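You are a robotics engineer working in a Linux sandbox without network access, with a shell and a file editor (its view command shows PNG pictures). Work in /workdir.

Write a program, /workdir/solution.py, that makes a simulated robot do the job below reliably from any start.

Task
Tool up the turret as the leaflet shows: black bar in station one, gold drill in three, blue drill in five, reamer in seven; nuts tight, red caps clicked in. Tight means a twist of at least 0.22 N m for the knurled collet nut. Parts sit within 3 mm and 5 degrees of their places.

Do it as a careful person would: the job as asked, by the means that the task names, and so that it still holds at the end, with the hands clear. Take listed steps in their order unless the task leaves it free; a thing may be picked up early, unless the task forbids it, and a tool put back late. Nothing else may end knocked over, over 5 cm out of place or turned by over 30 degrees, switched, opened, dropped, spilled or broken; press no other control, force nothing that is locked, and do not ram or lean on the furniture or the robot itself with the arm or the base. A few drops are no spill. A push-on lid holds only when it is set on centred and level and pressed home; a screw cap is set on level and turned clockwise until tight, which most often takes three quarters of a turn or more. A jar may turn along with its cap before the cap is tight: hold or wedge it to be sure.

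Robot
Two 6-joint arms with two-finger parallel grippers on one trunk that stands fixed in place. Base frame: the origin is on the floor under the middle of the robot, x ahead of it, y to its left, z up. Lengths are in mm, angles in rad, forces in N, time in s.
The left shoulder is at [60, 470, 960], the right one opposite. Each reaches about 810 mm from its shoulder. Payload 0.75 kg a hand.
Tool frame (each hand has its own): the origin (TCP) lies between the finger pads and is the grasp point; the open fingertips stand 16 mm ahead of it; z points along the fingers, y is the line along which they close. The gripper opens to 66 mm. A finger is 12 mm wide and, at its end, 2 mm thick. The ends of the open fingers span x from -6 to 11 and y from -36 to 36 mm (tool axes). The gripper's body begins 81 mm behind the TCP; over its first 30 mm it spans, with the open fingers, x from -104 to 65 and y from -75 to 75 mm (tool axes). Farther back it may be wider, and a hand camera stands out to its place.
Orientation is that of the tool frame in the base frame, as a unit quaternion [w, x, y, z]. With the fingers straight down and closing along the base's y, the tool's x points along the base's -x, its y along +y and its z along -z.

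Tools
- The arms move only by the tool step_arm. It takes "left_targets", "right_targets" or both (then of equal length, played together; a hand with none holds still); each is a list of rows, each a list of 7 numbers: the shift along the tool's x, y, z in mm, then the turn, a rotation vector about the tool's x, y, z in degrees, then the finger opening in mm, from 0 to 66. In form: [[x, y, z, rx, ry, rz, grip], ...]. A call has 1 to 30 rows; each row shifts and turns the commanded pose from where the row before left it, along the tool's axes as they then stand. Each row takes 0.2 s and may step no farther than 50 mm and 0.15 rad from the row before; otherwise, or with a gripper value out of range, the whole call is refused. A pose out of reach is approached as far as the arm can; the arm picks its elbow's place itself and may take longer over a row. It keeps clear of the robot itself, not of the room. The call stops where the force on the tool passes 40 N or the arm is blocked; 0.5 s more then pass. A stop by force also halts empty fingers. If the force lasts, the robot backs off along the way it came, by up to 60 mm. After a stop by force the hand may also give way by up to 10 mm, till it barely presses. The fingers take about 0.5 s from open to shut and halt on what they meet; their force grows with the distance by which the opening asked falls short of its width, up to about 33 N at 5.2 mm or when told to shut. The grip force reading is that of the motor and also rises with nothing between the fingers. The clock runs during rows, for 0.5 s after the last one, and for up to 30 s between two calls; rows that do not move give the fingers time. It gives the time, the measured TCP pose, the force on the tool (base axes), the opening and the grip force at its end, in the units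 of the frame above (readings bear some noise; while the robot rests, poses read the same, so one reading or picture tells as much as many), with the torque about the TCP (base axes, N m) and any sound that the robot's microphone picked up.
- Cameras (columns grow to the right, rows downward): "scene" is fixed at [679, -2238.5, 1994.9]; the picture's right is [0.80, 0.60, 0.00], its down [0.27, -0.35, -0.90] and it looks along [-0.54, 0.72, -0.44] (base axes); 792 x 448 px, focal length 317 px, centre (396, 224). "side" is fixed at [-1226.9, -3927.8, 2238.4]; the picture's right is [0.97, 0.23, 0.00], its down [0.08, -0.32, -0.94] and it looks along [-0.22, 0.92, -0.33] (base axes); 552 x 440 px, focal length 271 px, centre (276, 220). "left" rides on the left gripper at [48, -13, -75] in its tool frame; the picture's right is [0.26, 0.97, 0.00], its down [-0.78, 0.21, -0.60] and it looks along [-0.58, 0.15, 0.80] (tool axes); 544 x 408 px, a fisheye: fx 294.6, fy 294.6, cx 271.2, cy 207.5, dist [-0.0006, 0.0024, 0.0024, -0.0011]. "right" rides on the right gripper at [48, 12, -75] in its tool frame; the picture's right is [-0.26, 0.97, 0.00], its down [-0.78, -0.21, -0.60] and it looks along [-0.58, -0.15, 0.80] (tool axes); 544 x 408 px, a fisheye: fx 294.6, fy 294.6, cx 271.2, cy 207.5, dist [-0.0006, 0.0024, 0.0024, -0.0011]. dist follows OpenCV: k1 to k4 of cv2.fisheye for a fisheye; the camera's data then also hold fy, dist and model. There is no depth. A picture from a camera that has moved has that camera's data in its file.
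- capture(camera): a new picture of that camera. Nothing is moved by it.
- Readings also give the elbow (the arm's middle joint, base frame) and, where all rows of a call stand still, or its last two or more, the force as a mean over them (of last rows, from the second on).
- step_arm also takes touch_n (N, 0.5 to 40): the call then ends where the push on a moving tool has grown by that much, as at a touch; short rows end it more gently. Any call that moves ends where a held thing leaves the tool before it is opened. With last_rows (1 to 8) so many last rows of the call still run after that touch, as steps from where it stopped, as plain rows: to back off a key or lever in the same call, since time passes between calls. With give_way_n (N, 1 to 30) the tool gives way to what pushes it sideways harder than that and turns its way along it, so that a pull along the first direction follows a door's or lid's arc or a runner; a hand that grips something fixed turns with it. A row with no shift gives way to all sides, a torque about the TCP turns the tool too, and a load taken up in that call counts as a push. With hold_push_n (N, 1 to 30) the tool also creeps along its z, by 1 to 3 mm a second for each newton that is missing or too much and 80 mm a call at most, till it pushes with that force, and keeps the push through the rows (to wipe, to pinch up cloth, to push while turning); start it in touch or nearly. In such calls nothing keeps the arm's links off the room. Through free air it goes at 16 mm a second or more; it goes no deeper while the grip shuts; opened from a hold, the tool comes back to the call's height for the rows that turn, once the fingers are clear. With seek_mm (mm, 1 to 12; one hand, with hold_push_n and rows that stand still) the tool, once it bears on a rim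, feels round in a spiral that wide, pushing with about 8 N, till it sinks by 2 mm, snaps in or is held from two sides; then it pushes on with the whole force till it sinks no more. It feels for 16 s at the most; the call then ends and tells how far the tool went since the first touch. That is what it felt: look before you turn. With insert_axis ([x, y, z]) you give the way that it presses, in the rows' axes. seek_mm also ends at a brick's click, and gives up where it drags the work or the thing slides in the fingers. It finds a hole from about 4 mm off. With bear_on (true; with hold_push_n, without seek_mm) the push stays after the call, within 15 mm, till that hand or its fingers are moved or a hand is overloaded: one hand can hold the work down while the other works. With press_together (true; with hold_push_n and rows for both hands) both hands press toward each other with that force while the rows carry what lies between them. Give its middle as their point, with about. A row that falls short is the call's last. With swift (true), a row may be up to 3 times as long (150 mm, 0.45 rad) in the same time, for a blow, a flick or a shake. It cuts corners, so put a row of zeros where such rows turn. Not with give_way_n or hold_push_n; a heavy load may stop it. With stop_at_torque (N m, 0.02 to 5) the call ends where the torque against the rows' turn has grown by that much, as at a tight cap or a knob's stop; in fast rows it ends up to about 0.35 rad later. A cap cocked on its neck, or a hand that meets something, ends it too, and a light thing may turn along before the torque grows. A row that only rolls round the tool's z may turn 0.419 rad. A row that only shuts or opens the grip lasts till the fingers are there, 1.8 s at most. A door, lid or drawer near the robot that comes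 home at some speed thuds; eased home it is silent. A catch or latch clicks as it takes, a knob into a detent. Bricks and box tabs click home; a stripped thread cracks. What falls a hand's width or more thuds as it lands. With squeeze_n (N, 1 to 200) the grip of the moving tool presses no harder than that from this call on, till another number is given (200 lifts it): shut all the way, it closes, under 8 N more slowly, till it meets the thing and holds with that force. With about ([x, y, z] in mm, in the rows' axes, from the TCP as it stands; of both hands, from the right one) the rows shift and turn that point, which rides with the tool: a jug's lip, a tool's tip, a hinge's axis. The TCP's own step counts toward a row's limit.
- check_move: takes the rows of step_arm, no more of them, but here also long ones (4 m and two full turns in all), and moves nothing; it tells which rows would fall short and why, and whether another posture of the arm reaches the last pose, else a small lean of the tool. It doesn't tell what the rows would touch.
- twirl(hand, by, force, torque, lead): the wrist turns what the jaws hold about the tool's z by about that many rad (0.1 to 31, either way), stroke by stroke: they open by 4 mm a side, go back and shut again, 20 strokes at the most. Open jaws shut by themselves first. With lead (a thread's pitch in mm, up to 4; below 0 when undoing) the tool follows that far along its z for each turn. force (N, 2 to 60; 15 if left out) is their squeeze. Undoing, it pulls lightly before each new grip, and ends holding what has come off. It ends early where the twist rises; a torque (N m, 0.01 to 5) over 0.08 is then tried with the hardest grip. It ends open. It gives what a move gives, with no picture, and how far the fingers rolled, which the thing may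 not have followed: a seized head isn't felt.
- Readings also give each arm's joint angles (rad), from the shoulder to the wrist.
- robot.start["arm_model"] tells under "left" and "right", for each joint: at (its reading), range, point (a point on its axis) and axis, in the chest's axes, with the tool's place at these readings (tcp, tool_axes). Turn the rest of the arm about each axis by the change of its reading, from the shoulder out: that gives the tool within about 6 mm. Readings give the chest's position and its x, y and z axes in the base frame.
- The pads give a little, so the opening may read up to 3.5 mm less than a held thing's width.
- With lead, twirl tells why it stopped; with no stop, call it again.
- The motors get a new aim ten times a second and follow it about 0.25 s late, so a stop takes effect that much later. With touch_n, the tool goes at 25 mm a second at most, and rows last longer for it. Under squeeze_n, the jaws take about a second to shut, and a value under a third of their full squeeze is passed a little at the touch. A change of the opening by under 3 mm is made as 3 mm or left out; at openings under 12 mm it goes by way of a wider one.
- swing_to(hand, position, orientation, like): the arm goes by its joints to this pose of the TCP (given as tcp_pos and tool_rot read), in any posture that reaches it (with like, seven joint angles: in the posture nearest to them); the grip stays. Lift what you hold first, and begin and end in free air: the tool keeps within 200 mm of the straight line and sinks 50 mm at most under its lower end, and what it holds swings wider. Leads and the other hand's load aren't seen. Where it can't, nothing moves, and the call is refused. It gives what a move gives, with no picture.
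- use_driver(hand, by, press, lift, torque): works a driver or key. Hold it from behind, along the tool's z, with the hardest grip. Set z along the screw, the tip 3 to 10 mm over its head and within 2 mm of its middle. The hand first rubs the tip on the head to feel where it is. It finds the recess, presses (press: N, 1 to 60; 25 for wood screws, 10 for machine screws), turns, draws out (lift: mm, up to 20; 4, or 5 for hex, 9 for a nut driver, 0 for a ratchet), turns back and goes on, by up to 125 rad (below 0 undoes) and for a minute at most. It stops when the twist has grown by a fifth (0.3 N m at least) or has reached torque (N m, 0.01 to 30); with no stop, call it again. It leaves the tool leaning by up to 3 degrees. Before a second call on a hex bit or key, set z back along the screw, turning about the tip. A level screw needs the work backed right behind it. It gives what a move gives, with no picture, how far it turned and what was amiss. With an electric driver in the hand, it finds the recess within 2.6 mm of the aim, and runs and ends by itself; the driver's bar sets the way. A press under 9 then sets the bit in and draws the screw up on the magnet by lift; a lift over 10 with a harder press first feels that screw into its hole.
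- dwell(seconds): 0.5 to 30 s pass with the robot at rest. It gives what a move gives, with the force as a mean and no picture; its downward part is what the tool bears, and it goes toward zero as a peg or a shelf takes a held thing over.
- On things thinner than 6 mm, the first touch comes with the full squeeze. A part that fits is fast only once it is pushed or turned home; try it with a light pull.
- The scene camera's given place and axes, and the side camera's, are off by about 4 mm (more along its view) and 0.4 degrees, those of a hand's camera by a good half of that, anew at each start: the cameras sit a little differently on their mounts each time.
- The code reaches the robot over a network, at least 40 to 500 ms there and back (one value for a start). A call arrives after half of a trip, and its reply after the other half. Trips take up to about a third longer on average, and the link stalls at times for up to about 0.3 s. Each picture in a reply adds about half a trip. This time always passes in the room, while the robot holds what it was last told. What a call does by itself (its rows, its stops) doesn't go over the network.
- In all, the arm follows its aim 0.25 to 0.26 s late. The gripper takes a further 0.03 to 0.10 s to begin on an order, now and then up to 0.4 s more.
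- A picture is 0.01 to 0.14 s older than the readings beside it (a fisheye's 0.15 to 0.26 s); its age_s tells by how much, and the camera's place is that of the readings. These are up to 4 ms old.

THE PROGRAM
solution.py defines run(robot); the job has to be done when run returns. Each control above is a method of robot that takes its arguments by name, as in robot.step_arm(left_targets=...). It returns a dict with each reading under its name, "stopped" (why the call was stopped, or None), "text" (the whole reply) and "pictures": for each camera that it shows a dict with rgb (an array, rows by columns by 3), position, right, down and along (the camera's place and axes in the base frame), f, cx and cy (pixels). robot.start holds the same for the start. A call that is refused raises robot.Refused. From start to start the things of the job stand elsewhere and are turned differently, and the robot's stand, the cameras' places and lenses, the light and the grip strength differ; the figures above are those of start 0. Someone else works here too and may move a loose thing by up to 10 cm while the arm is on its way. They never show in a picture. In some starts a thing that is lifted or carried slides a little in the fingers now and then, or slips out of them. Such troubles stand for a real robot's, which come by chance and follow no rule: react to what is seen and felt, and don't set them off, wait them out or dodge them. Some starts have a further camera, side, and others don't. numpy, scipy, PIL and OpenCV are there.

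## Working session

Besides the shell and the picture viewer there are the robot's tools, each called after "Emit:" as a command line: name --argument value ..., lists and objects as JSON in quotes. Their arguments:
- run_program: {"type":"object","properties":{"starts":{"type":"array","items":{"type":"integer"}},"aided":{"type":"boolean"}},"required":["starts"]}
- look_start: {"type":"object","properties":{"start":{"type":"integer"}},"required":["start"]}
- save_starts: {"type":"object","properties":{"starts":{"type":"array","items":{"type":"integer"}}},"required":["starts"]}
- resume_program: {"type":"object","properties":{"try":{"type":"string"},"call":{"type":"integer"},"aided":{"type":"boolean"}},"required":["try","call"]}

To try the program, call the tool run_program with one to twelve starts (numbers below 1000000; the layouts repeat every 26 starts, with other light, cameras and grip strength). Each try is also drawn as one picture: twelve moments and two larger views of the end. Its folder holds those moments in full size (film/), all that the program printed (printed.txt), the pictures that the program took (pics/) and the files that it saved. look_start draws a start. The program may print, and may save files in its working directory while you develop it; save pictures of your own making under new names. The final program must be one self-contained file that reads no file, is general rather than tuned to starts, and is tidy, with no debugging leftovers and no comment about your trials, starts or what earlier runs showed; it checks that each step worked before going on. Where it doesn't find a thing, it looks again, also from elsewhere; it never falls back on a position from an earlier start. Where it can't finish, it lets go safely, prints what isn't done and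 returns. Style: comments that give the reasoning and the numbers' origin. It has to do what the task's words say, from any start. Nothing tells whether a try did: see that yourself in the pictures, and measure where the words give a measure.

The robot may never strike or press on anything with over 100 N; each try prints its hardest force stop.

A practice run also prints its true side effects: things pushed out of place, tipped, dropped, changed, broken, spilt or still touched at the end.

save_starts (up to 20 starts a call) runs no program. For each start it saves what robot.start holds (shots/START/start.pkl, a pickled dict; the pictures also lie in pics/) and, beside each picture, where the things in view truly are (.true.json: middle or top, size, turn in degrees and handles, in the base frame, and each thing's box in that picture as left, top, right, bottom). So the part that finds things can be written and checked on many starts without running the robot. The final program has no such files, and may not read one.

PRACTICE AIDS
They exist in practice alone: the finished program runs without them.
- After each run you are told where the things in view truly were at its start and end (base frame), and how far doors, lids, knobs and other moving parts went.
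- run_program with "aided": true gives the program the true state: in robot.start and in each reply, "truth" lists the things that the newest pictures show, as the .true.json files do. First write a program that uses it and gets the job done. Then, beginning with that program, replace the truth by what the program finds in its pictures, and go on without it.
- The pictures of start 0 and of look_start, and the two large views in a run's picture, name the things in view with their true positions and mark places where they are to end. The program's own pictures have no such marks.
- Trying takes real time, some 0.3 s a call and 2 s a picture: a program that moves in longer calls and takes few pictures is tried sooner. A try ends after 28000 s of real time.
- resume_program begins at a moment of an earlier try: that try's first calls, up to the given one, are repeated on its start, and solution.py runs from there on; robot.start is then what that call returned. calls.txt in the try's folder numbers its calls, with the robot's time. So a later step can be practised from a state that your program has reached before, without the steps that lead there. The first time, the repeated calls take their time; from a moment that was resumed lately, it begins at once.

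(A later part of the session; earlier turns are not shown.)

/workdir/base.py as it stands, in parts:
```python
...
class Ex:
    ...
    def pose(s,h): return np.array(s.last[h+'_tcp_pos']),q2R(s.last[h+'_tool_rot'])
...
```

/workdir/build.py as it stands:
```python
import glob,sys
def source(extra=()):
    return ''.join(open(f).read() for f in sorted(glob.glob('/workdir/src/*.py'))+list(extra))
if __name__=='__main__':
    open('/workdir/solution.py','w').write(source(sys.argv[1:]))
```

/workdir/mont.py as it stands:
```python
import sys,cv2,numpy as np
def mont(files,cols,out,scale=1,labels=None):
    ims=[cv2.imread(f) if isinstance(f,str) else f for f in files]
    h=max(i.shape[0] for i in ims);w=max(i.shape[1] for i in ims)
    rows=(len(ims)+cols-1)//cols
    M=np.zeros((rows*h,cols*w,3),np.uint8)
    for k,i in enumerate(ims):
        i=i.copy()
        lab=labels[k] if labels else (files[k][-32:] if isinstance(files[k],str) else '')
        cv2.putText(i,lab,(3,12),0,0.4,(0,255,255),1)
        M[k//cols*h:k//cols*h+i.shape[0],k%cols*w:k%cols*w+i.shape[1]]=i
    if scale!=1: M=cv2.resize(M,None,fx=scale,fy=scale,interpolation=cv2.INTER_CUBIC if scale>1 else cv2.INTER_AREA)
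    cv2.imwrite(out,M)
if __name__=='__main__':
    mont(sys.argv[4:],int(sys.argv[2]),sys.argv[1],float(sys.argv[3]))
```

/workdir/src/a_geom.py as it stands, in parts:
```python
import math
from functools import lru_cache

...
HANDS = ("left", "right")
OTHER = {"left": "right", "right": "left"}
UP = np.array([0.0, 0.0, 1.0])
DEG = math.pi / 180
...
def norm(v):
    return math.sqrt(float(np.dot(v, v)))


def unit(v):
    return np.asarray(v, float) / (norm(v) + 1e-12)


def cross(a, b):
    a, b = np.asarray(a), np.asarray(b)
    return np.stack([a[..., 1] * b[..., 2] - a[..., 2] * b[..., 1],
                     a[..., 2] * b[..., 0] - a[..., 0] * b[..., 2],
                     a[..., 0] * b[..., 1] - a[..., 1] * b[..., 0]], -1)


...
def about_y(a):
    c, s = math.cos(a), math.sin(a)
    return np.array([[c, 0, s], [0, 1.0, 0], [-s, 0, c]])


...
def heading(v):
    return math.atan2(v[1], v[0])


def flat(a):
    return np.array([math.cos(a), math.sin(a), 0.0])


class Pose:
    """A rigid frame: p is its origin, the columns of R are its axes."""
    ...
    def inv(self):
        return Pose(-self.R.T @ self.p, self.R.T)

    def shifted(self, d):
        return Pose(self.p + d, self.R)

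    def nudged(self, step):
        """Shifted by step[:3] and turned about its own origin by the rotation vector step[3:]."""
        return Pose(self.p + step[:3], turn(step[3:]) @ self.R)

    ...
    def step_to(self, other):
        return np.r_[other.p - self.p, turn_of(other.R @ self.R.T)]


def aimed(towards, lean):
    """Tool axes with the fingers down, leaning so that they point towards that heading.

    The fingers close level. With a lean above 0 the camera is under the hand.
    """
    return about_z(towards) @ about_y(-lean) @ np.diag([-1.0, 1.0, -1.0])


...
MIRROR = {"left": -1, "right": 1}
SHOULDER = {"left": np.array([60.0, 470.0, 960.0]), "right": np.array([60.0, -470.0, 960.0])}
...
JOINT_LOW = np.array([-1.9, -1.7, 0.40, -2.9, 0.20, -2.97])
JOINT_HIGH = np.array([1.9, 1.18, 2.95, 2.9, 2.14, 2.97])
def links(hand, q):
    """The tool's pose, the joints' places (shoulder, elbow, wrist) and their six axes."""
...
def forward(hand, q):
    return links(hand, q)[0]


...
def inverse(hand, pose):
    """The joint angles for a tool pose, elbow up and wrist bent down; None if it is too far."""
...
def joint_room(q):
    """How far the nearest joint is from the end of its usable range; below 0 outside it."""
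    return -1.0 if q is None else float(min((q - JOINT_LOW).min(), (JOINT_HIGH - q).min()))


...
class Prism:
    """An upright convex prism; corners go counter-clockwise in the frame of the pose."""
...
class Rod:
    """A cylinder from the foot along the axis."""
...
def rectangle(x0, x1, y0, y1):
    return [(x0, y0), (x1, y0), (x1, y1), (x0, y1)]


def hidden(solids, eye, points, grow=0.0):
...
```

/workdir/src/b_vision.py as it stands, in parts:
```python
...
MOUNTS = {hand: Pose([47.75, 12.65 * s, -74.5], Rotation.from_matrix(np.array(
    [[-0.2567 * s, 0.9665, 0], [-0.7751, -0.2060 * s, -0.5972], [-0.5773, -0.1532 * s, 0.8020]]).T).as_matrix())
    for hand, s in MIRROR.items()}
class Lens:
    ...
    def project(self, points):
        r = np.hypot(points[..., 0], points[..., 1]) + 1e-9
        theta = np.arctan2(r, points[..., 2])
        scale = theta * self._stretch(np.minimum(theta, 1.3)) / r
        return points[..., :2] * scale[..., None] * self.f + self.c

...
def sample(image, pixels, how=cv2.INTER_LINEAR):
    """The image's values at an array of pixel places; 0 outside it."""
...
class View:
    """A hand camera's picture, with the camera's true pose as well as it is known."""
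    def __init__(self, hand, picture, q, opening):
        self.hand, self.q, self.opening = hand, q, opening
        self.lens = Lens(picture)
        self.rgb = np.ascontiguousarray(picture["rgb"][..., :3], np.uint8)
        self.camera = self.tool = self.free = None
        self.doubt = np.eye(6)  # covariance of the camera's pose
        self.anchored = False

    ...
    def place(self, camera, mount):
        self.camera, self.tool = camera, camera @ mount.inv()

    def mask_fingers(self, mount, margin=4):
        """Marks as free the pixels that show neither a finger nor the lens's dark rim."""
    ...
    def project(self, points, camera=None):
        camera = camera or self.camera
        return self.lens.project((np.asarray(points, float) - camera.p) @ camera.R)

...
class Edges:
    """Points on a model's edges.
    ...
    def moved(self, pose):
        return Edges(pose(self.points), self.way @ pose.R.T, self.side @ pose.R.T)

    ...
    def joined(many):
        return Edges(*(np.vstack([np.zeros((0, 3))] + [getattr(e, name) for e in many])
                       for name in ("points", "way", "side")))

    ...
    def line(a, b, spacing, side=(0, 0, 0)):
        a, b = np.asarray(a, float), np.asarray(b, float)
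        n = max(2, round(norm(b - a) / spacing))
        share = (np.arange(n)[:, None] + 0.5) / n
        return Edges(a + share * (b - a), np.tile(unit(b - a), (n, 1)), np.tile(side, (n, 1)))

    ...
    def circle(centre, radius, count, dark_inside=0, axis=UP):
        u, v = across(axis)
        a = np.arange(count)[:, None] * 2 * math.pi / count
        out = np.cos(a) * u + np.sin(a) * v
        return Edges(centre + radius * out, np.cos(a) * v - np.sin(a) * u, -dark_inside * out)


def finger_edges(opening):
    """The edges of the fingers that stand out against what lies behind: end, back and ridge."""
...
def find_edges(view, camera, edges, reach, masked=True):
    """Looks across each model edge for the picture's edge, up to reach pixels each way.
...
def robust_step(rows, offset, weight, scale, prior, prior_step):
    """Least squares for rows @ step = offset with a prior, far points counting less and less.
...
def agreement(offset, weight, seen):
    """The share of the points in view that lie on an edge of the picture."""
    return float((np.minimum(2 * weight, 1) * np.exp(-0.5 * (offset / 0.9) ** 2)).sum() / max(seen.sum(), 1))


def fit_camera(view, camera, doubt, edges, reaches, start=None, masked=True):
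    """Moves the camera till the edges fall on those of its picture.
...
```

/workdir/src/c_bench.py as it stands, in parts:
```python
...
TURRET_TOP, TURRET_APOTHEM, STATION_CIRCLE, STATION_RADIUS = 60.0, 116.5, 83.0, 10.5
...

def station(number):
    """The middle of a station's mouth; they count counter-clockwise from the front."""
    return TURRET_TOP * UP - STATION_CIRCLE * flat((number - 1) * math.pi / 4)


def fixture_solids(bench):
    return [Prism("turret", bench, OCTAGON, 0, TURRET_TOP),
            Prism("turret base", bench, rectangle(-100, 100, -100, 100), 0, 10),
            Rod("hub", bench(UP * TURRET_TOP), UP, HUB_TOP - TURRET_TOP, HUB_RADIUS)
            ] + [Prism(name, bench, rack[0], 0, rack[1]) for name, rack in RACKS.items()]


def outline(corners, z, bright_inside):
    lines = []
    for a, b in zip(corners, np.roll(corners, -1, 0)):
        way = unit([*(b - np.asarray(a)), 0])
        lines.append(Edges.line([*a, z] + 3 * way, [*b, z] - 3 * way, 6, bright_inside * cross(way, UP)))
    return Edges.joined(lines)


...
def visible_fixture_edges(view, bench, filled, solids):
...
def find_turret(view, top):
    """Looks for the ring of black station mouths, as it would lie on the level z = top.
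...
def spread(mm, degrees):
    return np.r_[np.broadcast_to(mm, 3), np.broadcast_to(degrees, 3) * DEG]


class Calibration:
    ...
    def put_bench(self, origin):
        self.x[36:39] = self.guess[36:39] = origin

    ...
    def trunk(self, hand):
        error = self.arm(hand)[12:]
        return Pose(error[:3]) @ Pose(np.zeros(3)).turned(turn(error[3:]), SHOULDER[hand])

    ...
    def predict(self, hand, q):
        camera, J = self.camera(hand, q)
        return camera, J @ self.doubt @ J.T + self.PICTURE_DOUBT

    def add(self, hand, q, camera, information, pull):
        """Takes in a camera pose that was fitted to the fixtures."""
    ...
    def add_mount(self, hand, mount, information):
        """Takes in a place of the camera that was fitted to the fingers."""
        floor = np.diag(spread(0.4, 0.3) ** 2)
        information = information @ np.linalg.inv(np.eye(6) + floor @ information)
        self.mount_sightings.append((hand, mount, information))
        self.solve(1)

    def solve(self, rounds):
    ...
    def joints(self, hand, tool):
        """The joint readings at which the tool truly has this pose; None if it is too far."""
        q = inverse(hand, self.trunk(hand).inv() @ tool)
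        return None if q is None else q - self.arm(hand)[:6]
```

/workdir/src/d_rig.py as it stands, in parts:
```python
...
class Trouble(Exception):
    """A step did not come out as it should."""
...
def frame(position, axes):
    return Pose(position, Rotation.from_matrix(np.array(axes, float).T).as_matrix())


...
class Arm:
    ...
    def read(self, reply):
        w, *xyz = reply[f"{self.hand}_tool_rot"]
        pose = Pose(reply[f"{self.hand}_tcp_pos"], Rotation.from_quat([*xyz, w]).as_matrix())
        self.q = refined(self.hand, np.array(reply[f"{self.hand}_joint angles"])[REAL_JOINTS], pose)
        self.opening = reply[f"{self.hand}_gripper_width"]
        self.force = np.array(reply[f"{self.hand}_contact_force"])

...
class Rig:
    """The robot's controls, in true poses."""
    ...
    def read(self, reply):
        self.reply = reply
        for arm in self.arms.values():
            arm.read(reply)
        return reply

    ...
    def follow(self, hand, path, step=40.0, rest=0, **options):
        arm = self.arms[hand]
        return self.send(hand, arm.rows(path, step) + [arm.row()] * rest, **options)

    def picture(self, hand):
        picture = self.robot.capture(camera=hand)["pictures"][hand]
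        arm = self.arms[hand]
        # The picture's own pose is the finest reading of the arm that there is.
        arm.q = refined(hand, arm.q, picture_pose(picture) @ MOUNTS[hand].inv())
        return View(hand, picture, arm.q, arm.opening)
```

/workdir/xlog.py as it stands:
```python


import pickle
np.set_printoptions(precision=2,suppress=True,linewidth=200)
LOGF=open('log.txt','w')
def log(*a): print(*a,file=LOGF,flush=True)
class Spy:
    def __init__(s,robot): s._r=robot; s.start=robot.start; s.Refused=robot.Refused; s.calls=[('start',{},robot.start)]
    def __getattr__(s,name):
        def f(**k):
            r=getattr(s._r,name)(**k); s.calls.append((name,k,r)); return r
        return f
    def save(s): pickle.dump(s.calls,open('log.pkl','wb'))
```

View /workdir/v/a.png

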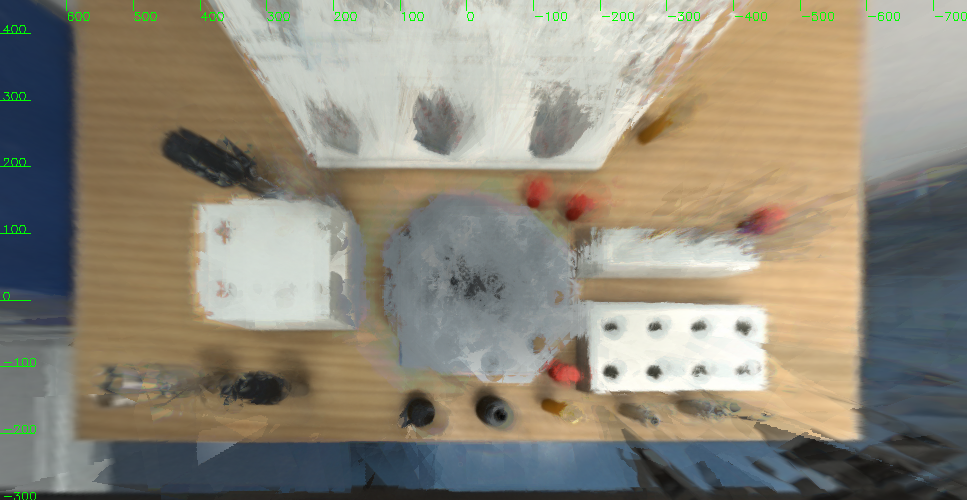

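```bash
cd /workdir && git init -q 2>/dev/null; mv src/d_rig.py src/f_rig.py && python3 - <<'E'
f='/workdir/src/c_bench.py';s=open(f).read()
s=s.replace('''def station(number):''','''TABLE = rectangle(-210, 480, -590, 590)


def station(number):''')
s=s.replace('''def outline(corners''','''def room_solids(bench):
    """The bench with all that is fixed on and round it."""
    leaflet = bench @ Pose([193, 0, 0], about_y(37 * DEG))
    return fixture_solids(bench) + [
        Prism("table", bench, TABLE, -60, 0),
        Prism("leaflet", leaflet, rectangle(0, 120, -200, 230), 0, 335),
        Prism("tool chest", bench, rectangle(-50, 500, 625, 1400), -700, 235)]


def outline(corners''')
open(f,'w').write(s)
E
cat > src/e_room.py <<'E'


# ------------------------------------------------------------------------------ keeping clear
def balls_along(a, b, first, last):
    """Overlapping balls (x, y, z, radius) from a to b."""
    a, b = np.r_[a, first], np.r_[b, last]
    return np.linspace(a, b, max(2, math.ceil(norm(b[:3] - a[:3]) / (0.9 * max(first, last))) + 1))


FINGER_BALLS = np.vstack([balls_along((x0, 1.3, 14.5), (x1, 4, 0), 1.8, 3.5) for x0, x1 in ((0.5, -3.5), (4, 2.5), (7.5, 8.5))]
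                         + [balls_along((x0, 6, -5), (x1, 16, -50), 5, 11) for x0, x1 in ((-4, -16), (2, 0), (8, 16))]
                         + [balls_along((-14, 18, -68), (14, 18, -68), 12, 12)])
PALM_BALLS = np.vstack([balls_along((0, -62, -96), (0, 62, -96), 20, 20),
                        balls_along((20, 0, -105), (52, 0, -82), 14, 22),
                        balls_along((-30, 0, -115), (-82, 0, -110), 14, 28),
                        balls_along((0, 0, -125), (0, 0, -200), 32, 40)])
LINK_RADIUS = 42.0


def hand_balls(opening):
    fingers = [(FINGER_BALLS + [0, opening / 2, 0, 0]) * [1, side, 1, 1] for side in (-1, 1)]
    return np.vstack(fingers + [PALM_BALLS])


def link_balls(places):
    share = np.linspace(0, 1, 7)[:, None]
    points = np.vstack([places[0] + share * (places[1] - places[0]), places[1] + share * (places[2] - places[1])])
    return np.c_[points[3:], np.full(len(points) - 3, LINK_RADIUS)]


def placed(balls, pose):
    return np.c_[pose(balls[:, :3]), balls[:, 3]]


class Balls:
    """A solid made of balls."""

    def __init__(self, name, balls):
        self.name, self.points, self.radii = name, balls[:, :3], balls[:, 3]
        self.centre = self.points.mean(0)
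        self.reach = float((np.linalg.norm(self.points - self.centre, axis=1) + self.radii).max())

    def distance(self, points):
        return (np.linalg.norm(points[..., None, :] - self.points, axis=-1) - self.radii).min(-1)

    def hides(self, eye, points, grow=0.0):
        rays, centres = points - eye, self.points - eye
        length = np.linalg.norm(rays, axis=-1)[..., None] + 1e-9
        along = rays @ centres.T / length
        nearest = np.clip(along, 0, length)
        return ((centres ** 2).sum(1) - 2 * along * nearest + nearest ** 2 < (self.radii + grow) ** 2).any(-1)


def clearance(balls, solids, enough=40.0):
    """The least gap between the balls and the solids, where that is less than enough."""
    points, radii = balls[:, :3], balls[:, 3]
    low, high = (points - radii[:, None]).min(0), (points + radii[:, None]).max(0)
    least = enough
    for solid in solids:
        if norm(solid.centre - np.clip(solid.centre, low, high)) - solid.reach < least:
            near = ((points - solid.centre) ** 2).sum(1) < (solid.reach + radii + max(least, 0)) ** 2
            if near.any():
                least = min(least, float((solid.distance(points[near]) - radii[near]).min()))
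    return least


def raised(hand, q, height):
    """The posture swung up about the shoulder by that height; the wrist keeps the hand's lean."""
    tool = forward(hand, q)
    swing = height / max(norm((tool.p - SHOULDER[hand])[:2]), 200)
    straight_up = inverse(hand, tool.shifted(UP * height))
    if joint_room(straight_up) > 0 and np.abs(straight_up - q).max() < 1.2:
        return straight_up
    return np.clip(q + swing * np.array([0, -1, 0, 0, math.cos(q[3]), 0]), JOINT_LOW, JOINT_HIGH)


def between(path, step=0.06):
    """The path with postures put in so that no joint moves more than a step."""
    return [a + (b - a) * share for a, b in zip(path, path[1:])
            for share in np.linspace(0, 1, math.ceil(np.abs(b - a).max() / step) + 1)[1:]]
E
cat >> src/f_rig.py <<'E'

    def balls(self, hand, q=None, opening=None):
        """The arm with its hand and load, as balls in the base frame."""
        arm = self.arms[hand]
        q = arm.q if q is None else q
        tool, places, _ = links(hand, q + self.calibration.arm(hand)[:6])
        own = hand_balls(arm.opening if opening is None else opening)
        if arm.load:
            own = np.vstack([own, placed(arm.load.kind.balls, arm.load.grasp)])
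        return placed(np.vstack([placed(own, tool), link_balls(places)]), self.calibration.trunk(hand))

    def other_arm(self, hand):
        balls = self.balls(OTHER[hand])
        # The robot keeps a wide berth of its own from the other arm, and stops short within it.
        return Balls("other arm", balls[balls[:, 3] > 8] + [0, 0, 0, 15])

    def route(self, hand, goal, solids):
        """A path of postures to the goal that keeps clear: the straight one, else over the top."""
        start = self.arms[hand].q
        solids = solids + [self.other_arm(hand)]
        ends = [clearance(self.balls(hand, q), solids) for q in (start, goal)]
        best = None
        for first, last in ((0, 0), (40, 40), (90, 90), (0, 90), (90, 0), (150, 150), (230, 230), (310, 310)):
            path = [start] + [raised(hand, q, up) for q, up in ((start, first), (goal, last)) if up] + [goal]
            postures = between(path)
            spare = math.inf
            for q in postures:
                # On the move the arm trails and cuts corners by up to 20 mm; near the ends, where
                # it is slow, it has only to keep the gap that it has there.
                gone = [norm(forward(hand, q).p - forward(hand, end).p) for end in (start, goal)]
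                needed = min(22.0, *(gap - 1.5 + 0.15 * way for gap, way in zip(ends, gone)))
                spare = min(spare, clearance(self.balls(hand, q), solids) - needed)
                if best and spare < best[0]:
                    break
            if spare >= 0:
                return path[1:]
            if best is None or spare > best[0]:
                best = spare, path[1:]
        if best[0] < -8:
            raise Trouble(f"the {hand} arm has no clear way")
        return best[1]

    def travel(self, hand, goal, solids, rest=0):
        path = self.route(hand, goal, solids)
        # The last twentieth goes in a row of its own, so that the arm does not swing past.
        before = path[-2] if len(path) > 1 else self.arms[hand].q
        stop = self.follow(hand, path[:-1] + [goal + 0.05 * (before - goal), goal], rest=rest)
        if stop:
            raise Trouble(f"the {hand} arm was stopped on its way: {stop}")
E
cat > src/g_eyes.py <<'E'


# ------------------------------------------------------------------------------------ looking
TABLE_HEIGHT = 740.0  # only to begin the search with; the pictures then give the true one
PARKED = np.array([0.0, -0.55, 2.0, 0.0, 1.6, 0.0])


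class Scout:
    """Takes pictures, and keeps the calibration and the list of parts up to date."""

    def __init__(self, rig):
        self.rig, self.calibration = rig, rig.calibration
        self.parts = []
        self.views = []
        self.filled = set()

    @property
    def bench(self):
        return self.calibration.bench

    def solids(self, without=()):
        if not self.calibration.sightings:
            return []
        return room_solids(self.bench) + [rod for part in self.parts if part.pose and part not in without
                                          for rod in part.solids()]

    def travel(self, hand, goal, rest=0, without=()):
        self.rig.travel(hand, goal, self.solids(without), rest)

    def park(self, hand):
        if np.abs(self.rig.arms[hand].q - PARKED).max() > 0.1:
            self.travel(hand, PARKED)

    def fit_mount(self, view):
        """Finds from the fingers how the camera sits on the hand."""
        mount, edges = MOUNTS[view.hand], finger_edges(view.opening)
        view.mask_fingers(mount)
        doubt = np.diag(spread([2, 2, 3], 0.25) ** 2)
        fits = [fit_camera(view, mount, doubt, edges, (10, 6, 3, 2), mount.shifted(shift), masked=False)
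                for shift in (np.zeros(3), *(2.5 * np.eye(3)), *(-2.5 * np.eye(3)))]
        mount, (information, _), agrees, _ = max(fits, key=lambda fit: fit[2])
        if agrees > 0.6:
            self.calibration.add_mount(view.hand, mount, information)

    def camera_from_turret(self, view):
        """A first pose for a camera that may be some degrees off, from the ring of stations."""
        calibration = self.calibration
        known = bool(calibration.sightings)
        found = find_turret(view, TURRET_TOP + (self.bench.p[2] if known else TABLE_HEIGHT))
        if found is None:
            return None
        pixels, numbers, middle = found
        if not known:
            calibration.put_bench(middle - UP * TURRET_TOP)
        expected, doubt = calibration.predict(view.hand, view.q)
        points, prior, camera = self.bench(np.array([station(n) for n in numbers])), np.linalg.inv(doubt), expected
        for _ in range(8):
            seen = view.project(points, camera)
            J = np.stack([(view.project(points, camera.nudged(1e-4 * e)) - seen).ravel() / 1e-4 for e in np.eye(6)], 1)
            pull = J.T @ (pixels - seen).ravel() + prior @ camera.step_to(expected)
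            camera = camera.nudged(np.linalg.solve(J.T @ J + prior, pull))
        return camera

    def look(self, hand):
        """Takes a picture and works out where the camera truly was."""
        calibration, view = self.calibration, self.rig.picture(hand)
        count = sum(sighting[0] == hand for sighting in calibration.sightings)
        if count < 3:
            self.fit_mount(view)
        mount = calibration.mount(hand)
        view.mask_fingers(mount)
        view.place(calibration.predict(hand, view.q)[0], mount)
        start = self.camera_from_turret(view) if count < 3 else view.camera
        if start is None:
            return view
        view.place(start, mount)
        expected, doubt = calibration.predict(hand, view.q)
        load = self.rig.arms[hand].load
        view.blockers = [self.rig.other_arm(hand)] + (load.solids(view.tool @ load.grasp) if load else [])
        parts = [rod for part in self.parts if part.pose for rod in part.solids()]
        edges = visible_fixture_edges(view, self.bench, self.filled, parts + view.blockers)
        if len(edges) >= 40:
            camera, evidence, agrees, _ = fit_camera(view, expected, doubt, edges,
                                                     (8, 6, 4, 3, 2) if count < 6 else (5, 3, 2), start)
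            if agrees > 0.45:
                on_bench = self.bench.inv() @ camera
                calibration.add(hand, view.q, camera, *evidence)
                view.place(self.bench @ on_bench, mount)
                view.anchored = True
        return view

    def viewpoint(self, hand, target, distance, towards, lean):
        """The posture from which the target is seen clear of the fingers, if the arm has one."""
        mount, R = self.calibration.mount(hand), aimed(towards, lean)
        sight = R @ mount.R @ unit([0.0, -0.27, 1.0])  # above the fingertips in the picture
        q = self.calibration.joints(hand, Pose(target - distance * sight - R @ mount.p, R))
        return q if joint_room(q) > 0 else None

    def find_bench(self):
        """Looks for the turret from high up, then calibrates each arm on it from all round."""
        for hand in HANDS:
            self.park(hand)
        for hand in HANDS:
            s = MIRROR[hand]
            for x, y in ((480, 0), (480, -200), (400, 150), (620, -100)):
                guess = self.bench.p if self.calibration.sightings else np.array([x, s * y, TABLE_HEIGHT])
                q = self.viewpoint(hand, guess + UP * TURRET_TOP, 360, heading(guess - SHOULDER[hand]) + y / 1000, 0.2)
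                if q is not None:
                    self.travel(hand, q, rest=2)
                    if self.look(hand).anchored:
                        break
            else:
                raise Trouble("the turret was not found")
            middle = self.bench(UP * TURRET_TOP)
            outward = heading(middle - SHOULDER[hand])
            for distance, swing, lean in ((320, -45, 15), (290, 40, 15), (280, 0, 45), (260, -75, 10), (260, 20, 0)):
                for more in (0, 10, 20, 30):
                    q = self.viewpoint(hand, middle, distance, outward + s * swing * DEG, (lean + more) * DEG)
                    if q is not None and clearance(self.rig.balls(hand, q), self.solids()) > 35:
                        self.travel(hand, q, rest=2)
                        self.views.append(self.look(hand))
                        break
            self.park(hand)
E
python3 - <<'E'
f='/workdir/src/b_vision.py';s=open(f).read()
s=s.replace('''        self.doubt = np.eye(6)  # covariance of the camera's pose
''','''        self.blockers = []  # the other arm and the load, which hide what is behind them
''')
open(f,'w').write(s)
E
cat >> xlog.py <<'E'
SAVED=[]
_look=Scout.look
def _spy_look(self,hand):
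    v=_look(self,hand);B=self.bench.inv()
    arms={h:(B@self.rig.tool(h)) for h in HANDS}
    SAVED.append(dict(hand=hand,pic=self.rig.robot.calls[-1][2]['pictures'][hand],q=v.q,opening=v.opening,anchored=v.anchored,camera=((B@v.camera).p,(B@v.camera).R),
        mount=(self.calibration.mount(hand).p,self.calibration.mount(hand).R),bench=(self.bench.p,self.bench.R),tools={h:(a.p,a.R) for h,a in arms.items()},call=len(self.rig.robot.calls)-1,
        truth=self.rig.robot.calls[-1][2].get('truth'),other=B(v.blockers[0].points) if v.blockers else None,otherr=v.blockers[0].radii if v.blockers else None))
    v.index=len(SAVED)-1
    return v
Scout.look=_spy_look
def save_views(): pickle.dump(SAVED,open('views.pkl','wb'))
def truth_parts(robot):
    T={}
    for n,k,r in robot.calls:
        for t in r.get('truth') or []: T[(t['name'],tuple(t['centre']))]=t
    return list(T.values())
E
cat > ex5.py <<'E'
def run(robot):
    robot=Spy(robot);rig=Rig(robot);sc=Scout(rig);cal=rig.calibration
    try:
        sc.find_bench()
        log(cal.x[:6]/DEG,cal.x[6:9],cal.x[18:24]/DEG,cal.x[24:27],cal.x[36:],len(cal.sightings),rig.reply['time'])
        T=truth_parts(robot)
        sc.solids=lambda without=():room_solids(sc.bench)+[Rod('p',np.r_[t['centre'][:2],740.],UP,t['foot_top_z'][1]-740,t['size'][0]/2) for t in T if t['name']!='leaflet']
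        want={'boring holder':(310,165),'collet holder':(322,278),'reducing sleeve':(286,-203),'spring collet':(279,-319),'knurled collet nut':(279,-115),'blanking cap':(553,-493),'twist drill':(505,-272),'boring bar':(505,-327),'reamer':(505,-382),'short spot drill':(505,-437)}
        last=None
        for name,xy in want.items():
            h='left' if xy[1]>0 else 'right'
            if last and last!=h: sc.park(last)
            last=h
            t=[t for t in T if t['name']==name and tuple(t['centre'][:2])==xy][0];c=np.array(t['centre'])
            out=heading(c-SHOULDER[h]);n=0
            for lean,ds in ((0,(130,160,190)),(25,(130,160,190)),(50,(130,160,190)),(60,(150,200,250))):
                done=False
                for d in ds:
                    for sw in (0,30,-30,60,-60,90,-90):
                        q=sc.viewpoint(h,c,d,out+sw*DEG,lean*DEG)
                        if q is not None and clearance(rig.balls(h,q),sc.solids())>18:
                            sc.travel(h,q,rest=4);v=sc.look(h);log(name,v.index,lean,d,sw,v.anchored);done=True;break
                    if done: break
        sc.park('right')
        P=Pose([500,60,1020],aimed(-.7,0))
        sc.travel('left',cal.joints('left',P))
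        for lean in (70,50):
          sc.travel('right',sc.viewpoint('right',P([0,0,-110]),290,.7,lean*DEG))
          for a in range(-4,4):
            q=cal.joints('left',P);q[5]=(a+.5)*math.pi/4
            rig.follow('left',[q],rest=4);v=sc.look('right');log('portrait',v.index)
    finally:
        save_views()
E
python3 build.py xlog.py ex5.py
```

```text
(no output)
```

Emit:
run_program --starts '[0]' --aided true

```text
start 0: the program crashed; ended at 280 s after 111 calls; force stops 0; side effects: none; picture: runs/011_start0/film.png
truly, at the start (base frame, mm): boring holder middle [600.0, 212.0, 775.0], turned -49.0 degrees; reducing sleeve middle [688.0, -347.0, 759.0], turned 176.0 degrees; boring holder middle [310.0, 165.0, 775.0], turned 46.0 degrees; reducing sleeve middle [286.0, -203.0, 759.0], turned -85.0 degrees; collet holder middle [322.0, 278.0, 778.0], turned 54.0 degrees; spring collet middle [284.0, -406.0, 759.0], turned -131.0 degrees; collet holder middle [572.0, 109.0, 785.0], turned 149.0 degrees; spring collet middle [279.0, -319.0, 759.0], turned -157.0 degrees; twist drill middle [505.0, -272.0, 801.0], turned -90.0 degrees; boring bar middle [505.0, -327.0, 794.0], turned -90.0 degrees; reamer middle [505.0, -382.0, 796.0], turned -90.0 degrees; short spot drill middle [505.0, -437.0, 785.0], turned -90.0 degrees; knurled collet nut middle [279.0, -115.0, 753.0], turned 59.0 degrees; knurled collet nut middle [276.0, -12.0, 753.0], turned 45.0 degrees; blanking cap middle [590.0, -180.0, 754.0], turned -126.0 degrees; blanking cap middle [572.0, -239.0, 754.0], turned 8.0 degrees
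truly, at the end (base frame, mm): boring holder middle [600.0, 212.0, 775.0], turned -49.0 degrees; reducing sleeve middle [688.0, -347.0, 759.0], turned 176.0 degrees; boring holder middle [310.0, 165.0, 775.0], turned 46.0 degrees; reducing sleeve middle [286.0, -203.0, 759.0], turned -85.0 degrees; collet holder middle [322.0, 278.0, 778.0], turned 54.0 degrees; spring collet middle [284.0, -406.0, 759.0], turned -131.0 degrees; collet holder middle [572.0, 109.0, 785.0], turned 149.0 degrees; spring collet middle [279.0, -319.0, 759.0], turned -157.0 degrees; reamer middle [505.0, -382.0, 796.0], turned -90.0 degrees; short spot drill middle [505.0, -437.0, 785.0], turned -90.0 degrees; knurled collet nut middle [279.0, -115.0, 753.0], turned 59.0 degrees; knurled collet nut middle [276.0, -12.0, 753.0], turned 45.0 degrees; blanking cap middle [553.0, -493.0, 754.0], turned -125.0 degrees; blanking cap middle [336.0, -212.0, 754.0], turned -11.0 degrees
Traceback (most recent call last):
  File "solution.py", line 1123, in run
    sc.travel('left',cal.joints('left',P))
    ~~~~~~~~~^^^^^^^^^^^^^^^^^^^^^^^^^^^^^
  File "solution.py", line 972, in travel
    self.rig.travel(hand, goal, self.solids(without), rest)
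    ~~~~~~~~~~~~~~~^^^^^^^^^^^^^^^^^^^^^^^^^^^^^^^^^^^^^^^^
  File "solution.py", line 939, in travel
    path = self.route(hand, goal, solids)
  File "solution.py", line 920, in route
    postures = between(path)
  File "solution.py", line 789, in between
    for share in np.linspace(0, 1, math.ceil(np.abs(b - a).max() / step) + 1)[1:]]
                                                    ~~^~~
TypeError: unsupported operand type(s) for -: 'NoneType' and 'float'
```

```bash
cd /workdir && cat runs/011_start0/log.txt | tr '\n' ';'
```

```text
[-0.65 -0.16  0.09  3.06 -0.45  3.81] [-1.9   1.39 -2.12] [ 0.02  0.2   0.   -0.07  0.26 -0.16] [-0.87 -1.21 -1.04] [443.58 -82.39 741.63  -0.01] 9 55.2;boring holder 9 0 160 0 True;boring holder 10 25 160 0 True;boring holder 11 50 160 30 True;boring holder 12 60 150 30 True;collet holder 13 0 160 0 True;collet holder 14 25 160 30 True;collet holder 15 50 160 30 True;collet holder 16 60 150 60 True;reducing sleeve 17 0 130 0 True;reducing sleeve 18 25 130 -30 True;reducing sleeve 19 50 130 -60 True;reducing sleeve 20 60 150 -60 True;spring collet 21 0 130 0 True;spring collet 22 25 130 30 True;spring collet 23 50 130 -60 True;spring collet 24 60 150 -30 True;knurled collet nut 25 0 130 -30 True;knurled collet nut 26 25 130 -30 True;knurled collet nut 27 50 130 -30 True;knurled collet nut 28 60 150 -60 True;blanking cap 29 0 130 -30 False;blanking cap 30 25 130 90 True;blanking cap 31 50 130 60 True;blanking cap 32 60 200 60 True;twist drill 33 0 130 30 True;twist drill 34 25 130 60 True;twist drill 35 50 130 -30 True;twist drill 36 60 150 -30 True;boring bar 37 0 130 30 True;boring bar 38 25 130 60 True;boring bar 39 50 160 -30 True;boring bar 40 60 150 -30 True;reamer 41 0 130 30 True;reamer 42 25 130 60 True;reamer 43 50 130 90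 True;reamer 44 60 150 -30 True;short spot drill 45 0 130 60 True;short spot drill 46 25 130 30 True;short spot drill 47 50 130 30 True;short spot drill 48 60 150 30 True;
```

```bash
cd /workdir && cat >> dev.py <<'E'
def views(run):
    out=[]
    for d in pickle.load(open(f'runs/{run}/views.pkl','rb')):
        v=View(d['hand'],d['pic'],d['q'],d['opening']);v.mount=Pose(*d['mount']);v.place(Pose(*d['camera']),v.mount);v.mask_fingers(v.mount);v.anchored=d['anchored'];v.d=d
        v.blockers=[Balls('o',np.c_[d['other'],d['otherr']])] if d.get('other') is not None else []
        out.append(v)
    return out
def crop(v,c,half=45,size=300,gamma=.8):
    """virtual pinhole looking at c, upright"""
    z=unit(c-v.camera.p);x=unit(cross(z,UP)) if abs(z[2])<.999 else np.array([0,1.,0]);y=cross(z,x)
    g=(np.arange(size)+.5)/size*2*half-half
    P=c+g[None,:,None]*x+g[:,None,None]*y
    im=sample(v.rgb,v.project(P),cv2.INTER_CUBIC)
    d=norm(c-v.camera.p)
    def pr(X):
        Y=X-v.camera.p;k=d/(Y@z);return (np.stack([Y@x*k,Y@y*k],-1)+half)/(2*half)*size-.5
    return (255*(im[...,::-1]/255)**gamma).astype(np.uint8).copy(),pr
def pts(im,U,col=(0,255,0),r=5):
    for u in U:
        if np.abs(u).max()<5000: cv2.circle(im,(int(round(u[0]*8)),int(round(u[1]*8))),r,col,-1,cv2.LINE_AA,3)
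E
cat > t6.py <<'E'
from dev import *
V=views('011_start0')
P=[(310,165,775),(322,278,778),(286,-203,759),(279,-319,759),(279,-115,753),(553,-493,754),(505,-272,801),(505,-327,794),(505,-382,796),(505,-437,785)]
P=np.array(P)-[445,-80,740.]
if __name__=='__main__':
    ims=[]
    for j in range(4):
        for k in range(6):
            ims.append(crop(V[9+4*k+j],P[k],[50,50,30,30,30,30][k],280,.7)[0])
    mont(ims,6,'v/a.png')
E
python3 t6.py
```

```text
(no output)
```

View /workdir/v/a.png

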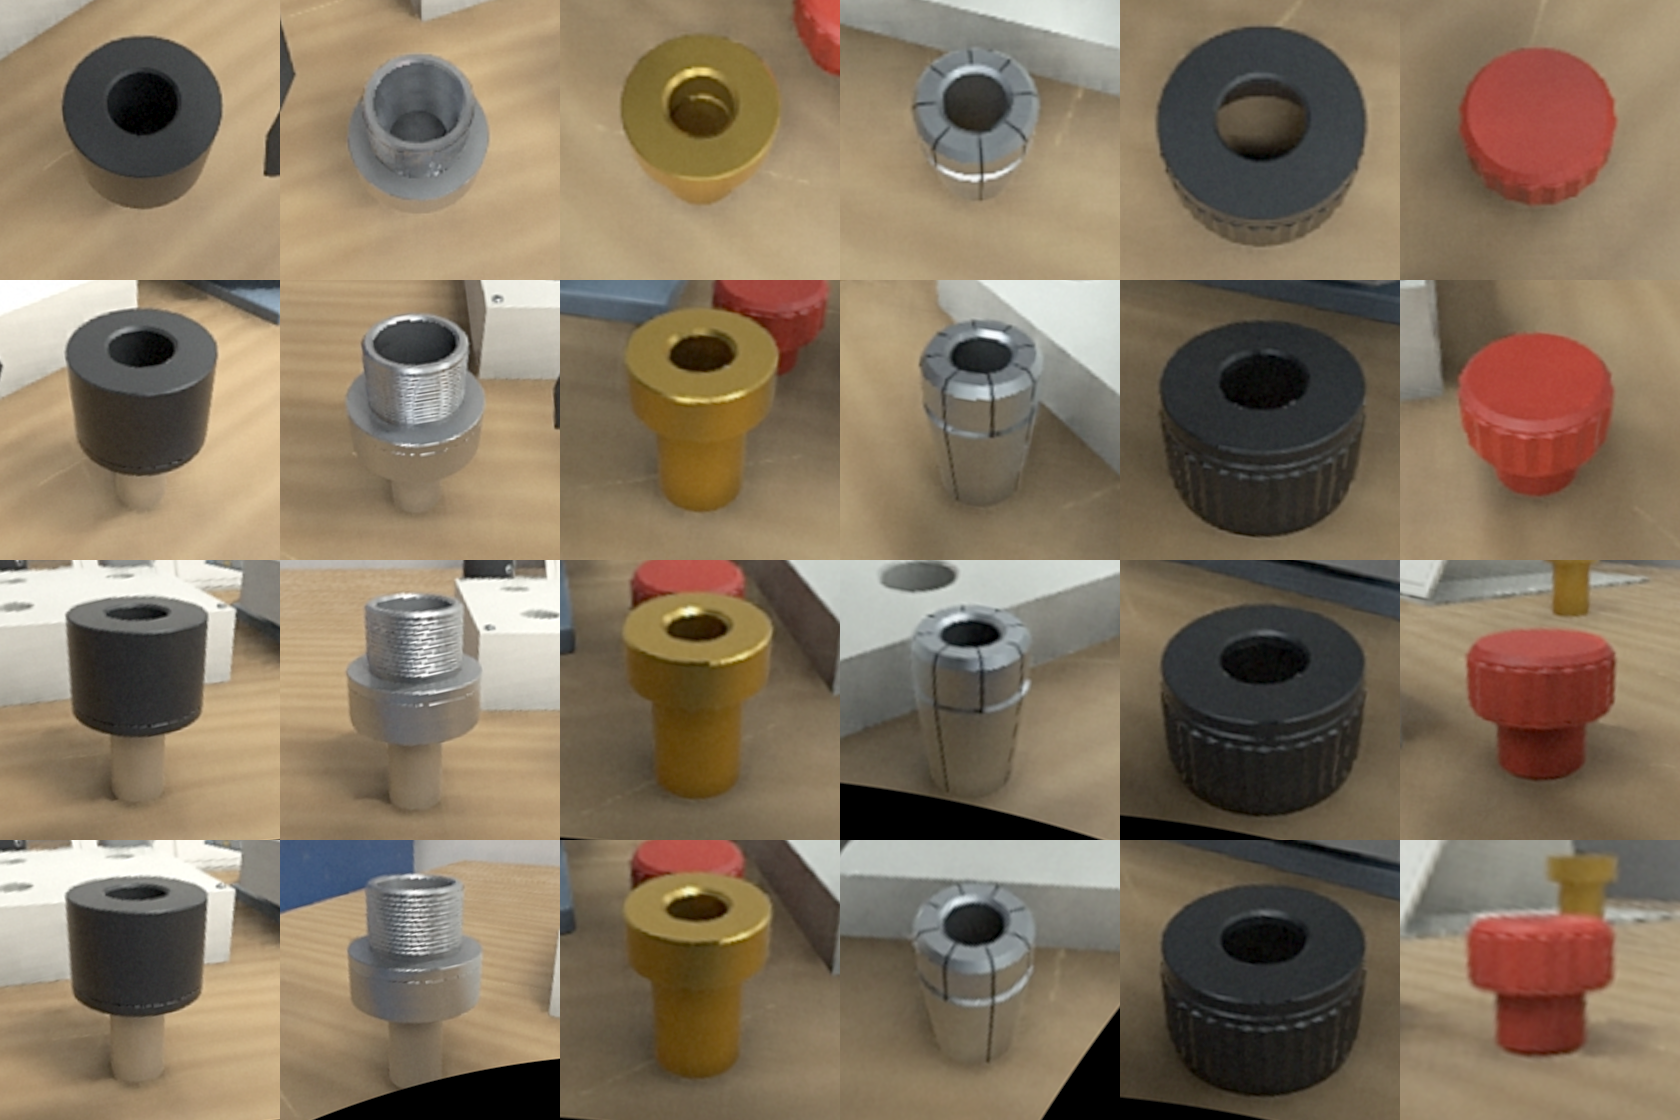

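```bash
cd /workdir && cat > src/d_parts.py <<'E'


# ---------------------------------------------------------------------------------- the parts
class Kind:
    """A turned part. Its own frame has the origin at the foot and z along the axis.

    sections lists, from the foot up, each one's top, its radius at the bottom and at the top.
    """

    def __init__(self, name, colour, sections, bore=0.0):
        self.name, self.colour, self.bore = name, colour, bore
        tops = [top for top, _, _ in sections]
        self.sections = [(low, *section) for low, section in zip([0.0] + tops, sections)]
        self.length = tops[-1]
        self.radius = max(r for _, _, r in sections)

    def radius_at(self, z):
        low, top, first, last = next((s for s in self.sections if z <= s[1]), self.sections[-1])
        return first + (last - first) * (z - low) / (top - low)

    def rods(self, pose):
        return [Rod(self.name, pose(UP * low), pose.R[:, 2], top - low, max(first, last))
                for low, top, first, last in self.sections]

    @cached_property
    def balls(self):
        out = []
        for low, top, first, last in self.sections:
            size = min(6.0, (top - low) / 2)
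            ring = max(first, last) - size
            for z in np.linspace(low + size, top - size, math.ceil((top - low) / (1.6 * size))):
                out += [(*(ring * flat(a))[:2], z, size)
                        for a in np.linspace(0, 2 * math.pi, 1 + round(4.5 * ring / size), endpoint=False)]
        return np.array(out)

    def edges(self, pose, eye, spacing=2.0):
        """The rims and the outline as they show from the eye, in the base frame."""
        eye = pose.inv()(eye)
        found = []
        for i, (low, top, first, last) in enumerate(self.sections):
            below = self.sections[i - 1][3] if i else 0.0
            above = self.sections[i + 1][2] if i + 1 < len(self.sections) else 0.0
            for z, r, next_r in ((low, first, below), (top, last, above)):
                if r > next_r + 1:
                    found.append(Edges.circle(UP * z, r, round(2 * math.pi * r / spacing)))
            # Where the line of sight grazes the section, be it a cylinder or a cone.
            grazing = (first + (last - first) * (eye[2] - low) / (top - low)) / (norm(eye[:2]) + 1e-9)
            if abs(grazing) < 0.95:
                for side in (-1, 1):
                    out = flat(heading(eye) + side * math.acos(grazing))
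                    found.append(Edges.line(first * out + UP * (low + 1), last * out + UP * (top - 1), spacing))
        if self.bore and eye[2] > self.length:
            found.append(Edges.circle(UP * (self.length - 0.5), self.bore, round(2 * math.pi * self.bore / spacing), 1))
        edges = Edges.joined(found)
        body = [Rod(self.name, UP * low, UP, top - low, min(first, last)) for low, top, first, last in self.sections]
        on_bore = edges.side.any(1)
        return edges[on_bore | ~hidden(body, eye, edges.points, -0.15)].moved(pose)


BORING_HOLDER = Kind("boring holder", "black", [(32, 10, 10), (70, 23, 23)], 10.5)
COLLET_HOLDER = Kind("collet holder", "steel", [(32, 10, 10), (50, 23, 23), (76, 16, 16)], 13.3)
SLEEVE = Kind("reducing sleeve", "brass", [(27, 9, 9), (39, 15, 15)], 6.8)
COLLET = Kind("spring collet", "steel", [(26, 9.3, 12), (36.5, 12, 12), (38, 12, 10.5)], 6.8)
NUT = Kind("collet nut", "black", [(26, 21, 21)], 9.0)
CAP = Kind("red cap", "red", [(15, 10, 10), (28, 15, 15)])
GOLD_DRILL = Kind("gold drill", "brass", [(112, 6, 6)])
BLACK_BAR = Kind("black bar", "black", [(98, 6, 6)])
REAMER = Kind("reamer", "steel", [(102, 6, 6)])
BLUE_DRILL = Kind("blue drill", "blue", [(80, 6, 6)])


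class Part:
    def __init__(self, kind, pose):
        self.kind = kind
        self.pose = pose  # None while it is held or lost
        self.grasp = None  # its pose in the frame of the tool that holds it

    def solids(self, pose=None):
        return self.kind.rods(pose or self.pose)
E
sed -i 's/^from functools import lru_cache/from functools import cached_property, lru_cache/' src/a_geom.py
cat > t7.py <<'E'
from t6 import *
K=[BORING_HOLDER,COLLET_HOLDER,SLEEVE,COLLET,NUT,CAP,GOLD_DRILL,BLACK_BAR,REAMER,BLUE_DRILL]
def fitxy(k,pose,vs):
    for reach in (5,3,2,2):
        R=[];O=[];W=[];S=[]
        for v in vs:
            E=k.edges(pose,v.camera.p);o,w,g,seen=find_edges(v,v.camera,E,reach);R.append(g);O.append(o);W.append(w);S.append(seen)
        R,O,W,S=map(np.concatenate,(R,O,W,S))
        st,_,_=robust_step(R,O,W,.4*reach,np.eye(3)*[.01,.01,100],np.zeros(3));pose=pose.shifted(st)
    return pose,agreement(O-R@st,W,S)
ims=[[],[],[],[]]
sel=[int(a) for a in sys.argv[1:]]
for i in sel:
    k=K[i];p0=P[i]-UP*k.length/2
    pose,ag=fitxy(k,Pose(p0),V[9+4*i:13+4*i]);print(k.name,pose.p-p0,ag)
    for j in range(4):
        v=V[9+4*i+j];im,pr=crop(v,P[i],k.length*.5+12,400,.7);pts(im,pr(k.edges(pose,v.camera.p).points));ims[j].append(im)
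mont(ims[0]+ims[1]+ims[2],len(sel),'v/a.png')
E
python3 t7.py 0 1 2 3
```

```text
boring holder [-1.71  1.02  1.23] 0.35207261221553904
collet holder [-1.88  1.41  0.85] 0.44302112677161304
reducing sleeve [ 0.39 -0.05 -1.35] 0.5568985517086175
spring collet [ 0.56  0.35 -0.71] 0.34119181005100735
```

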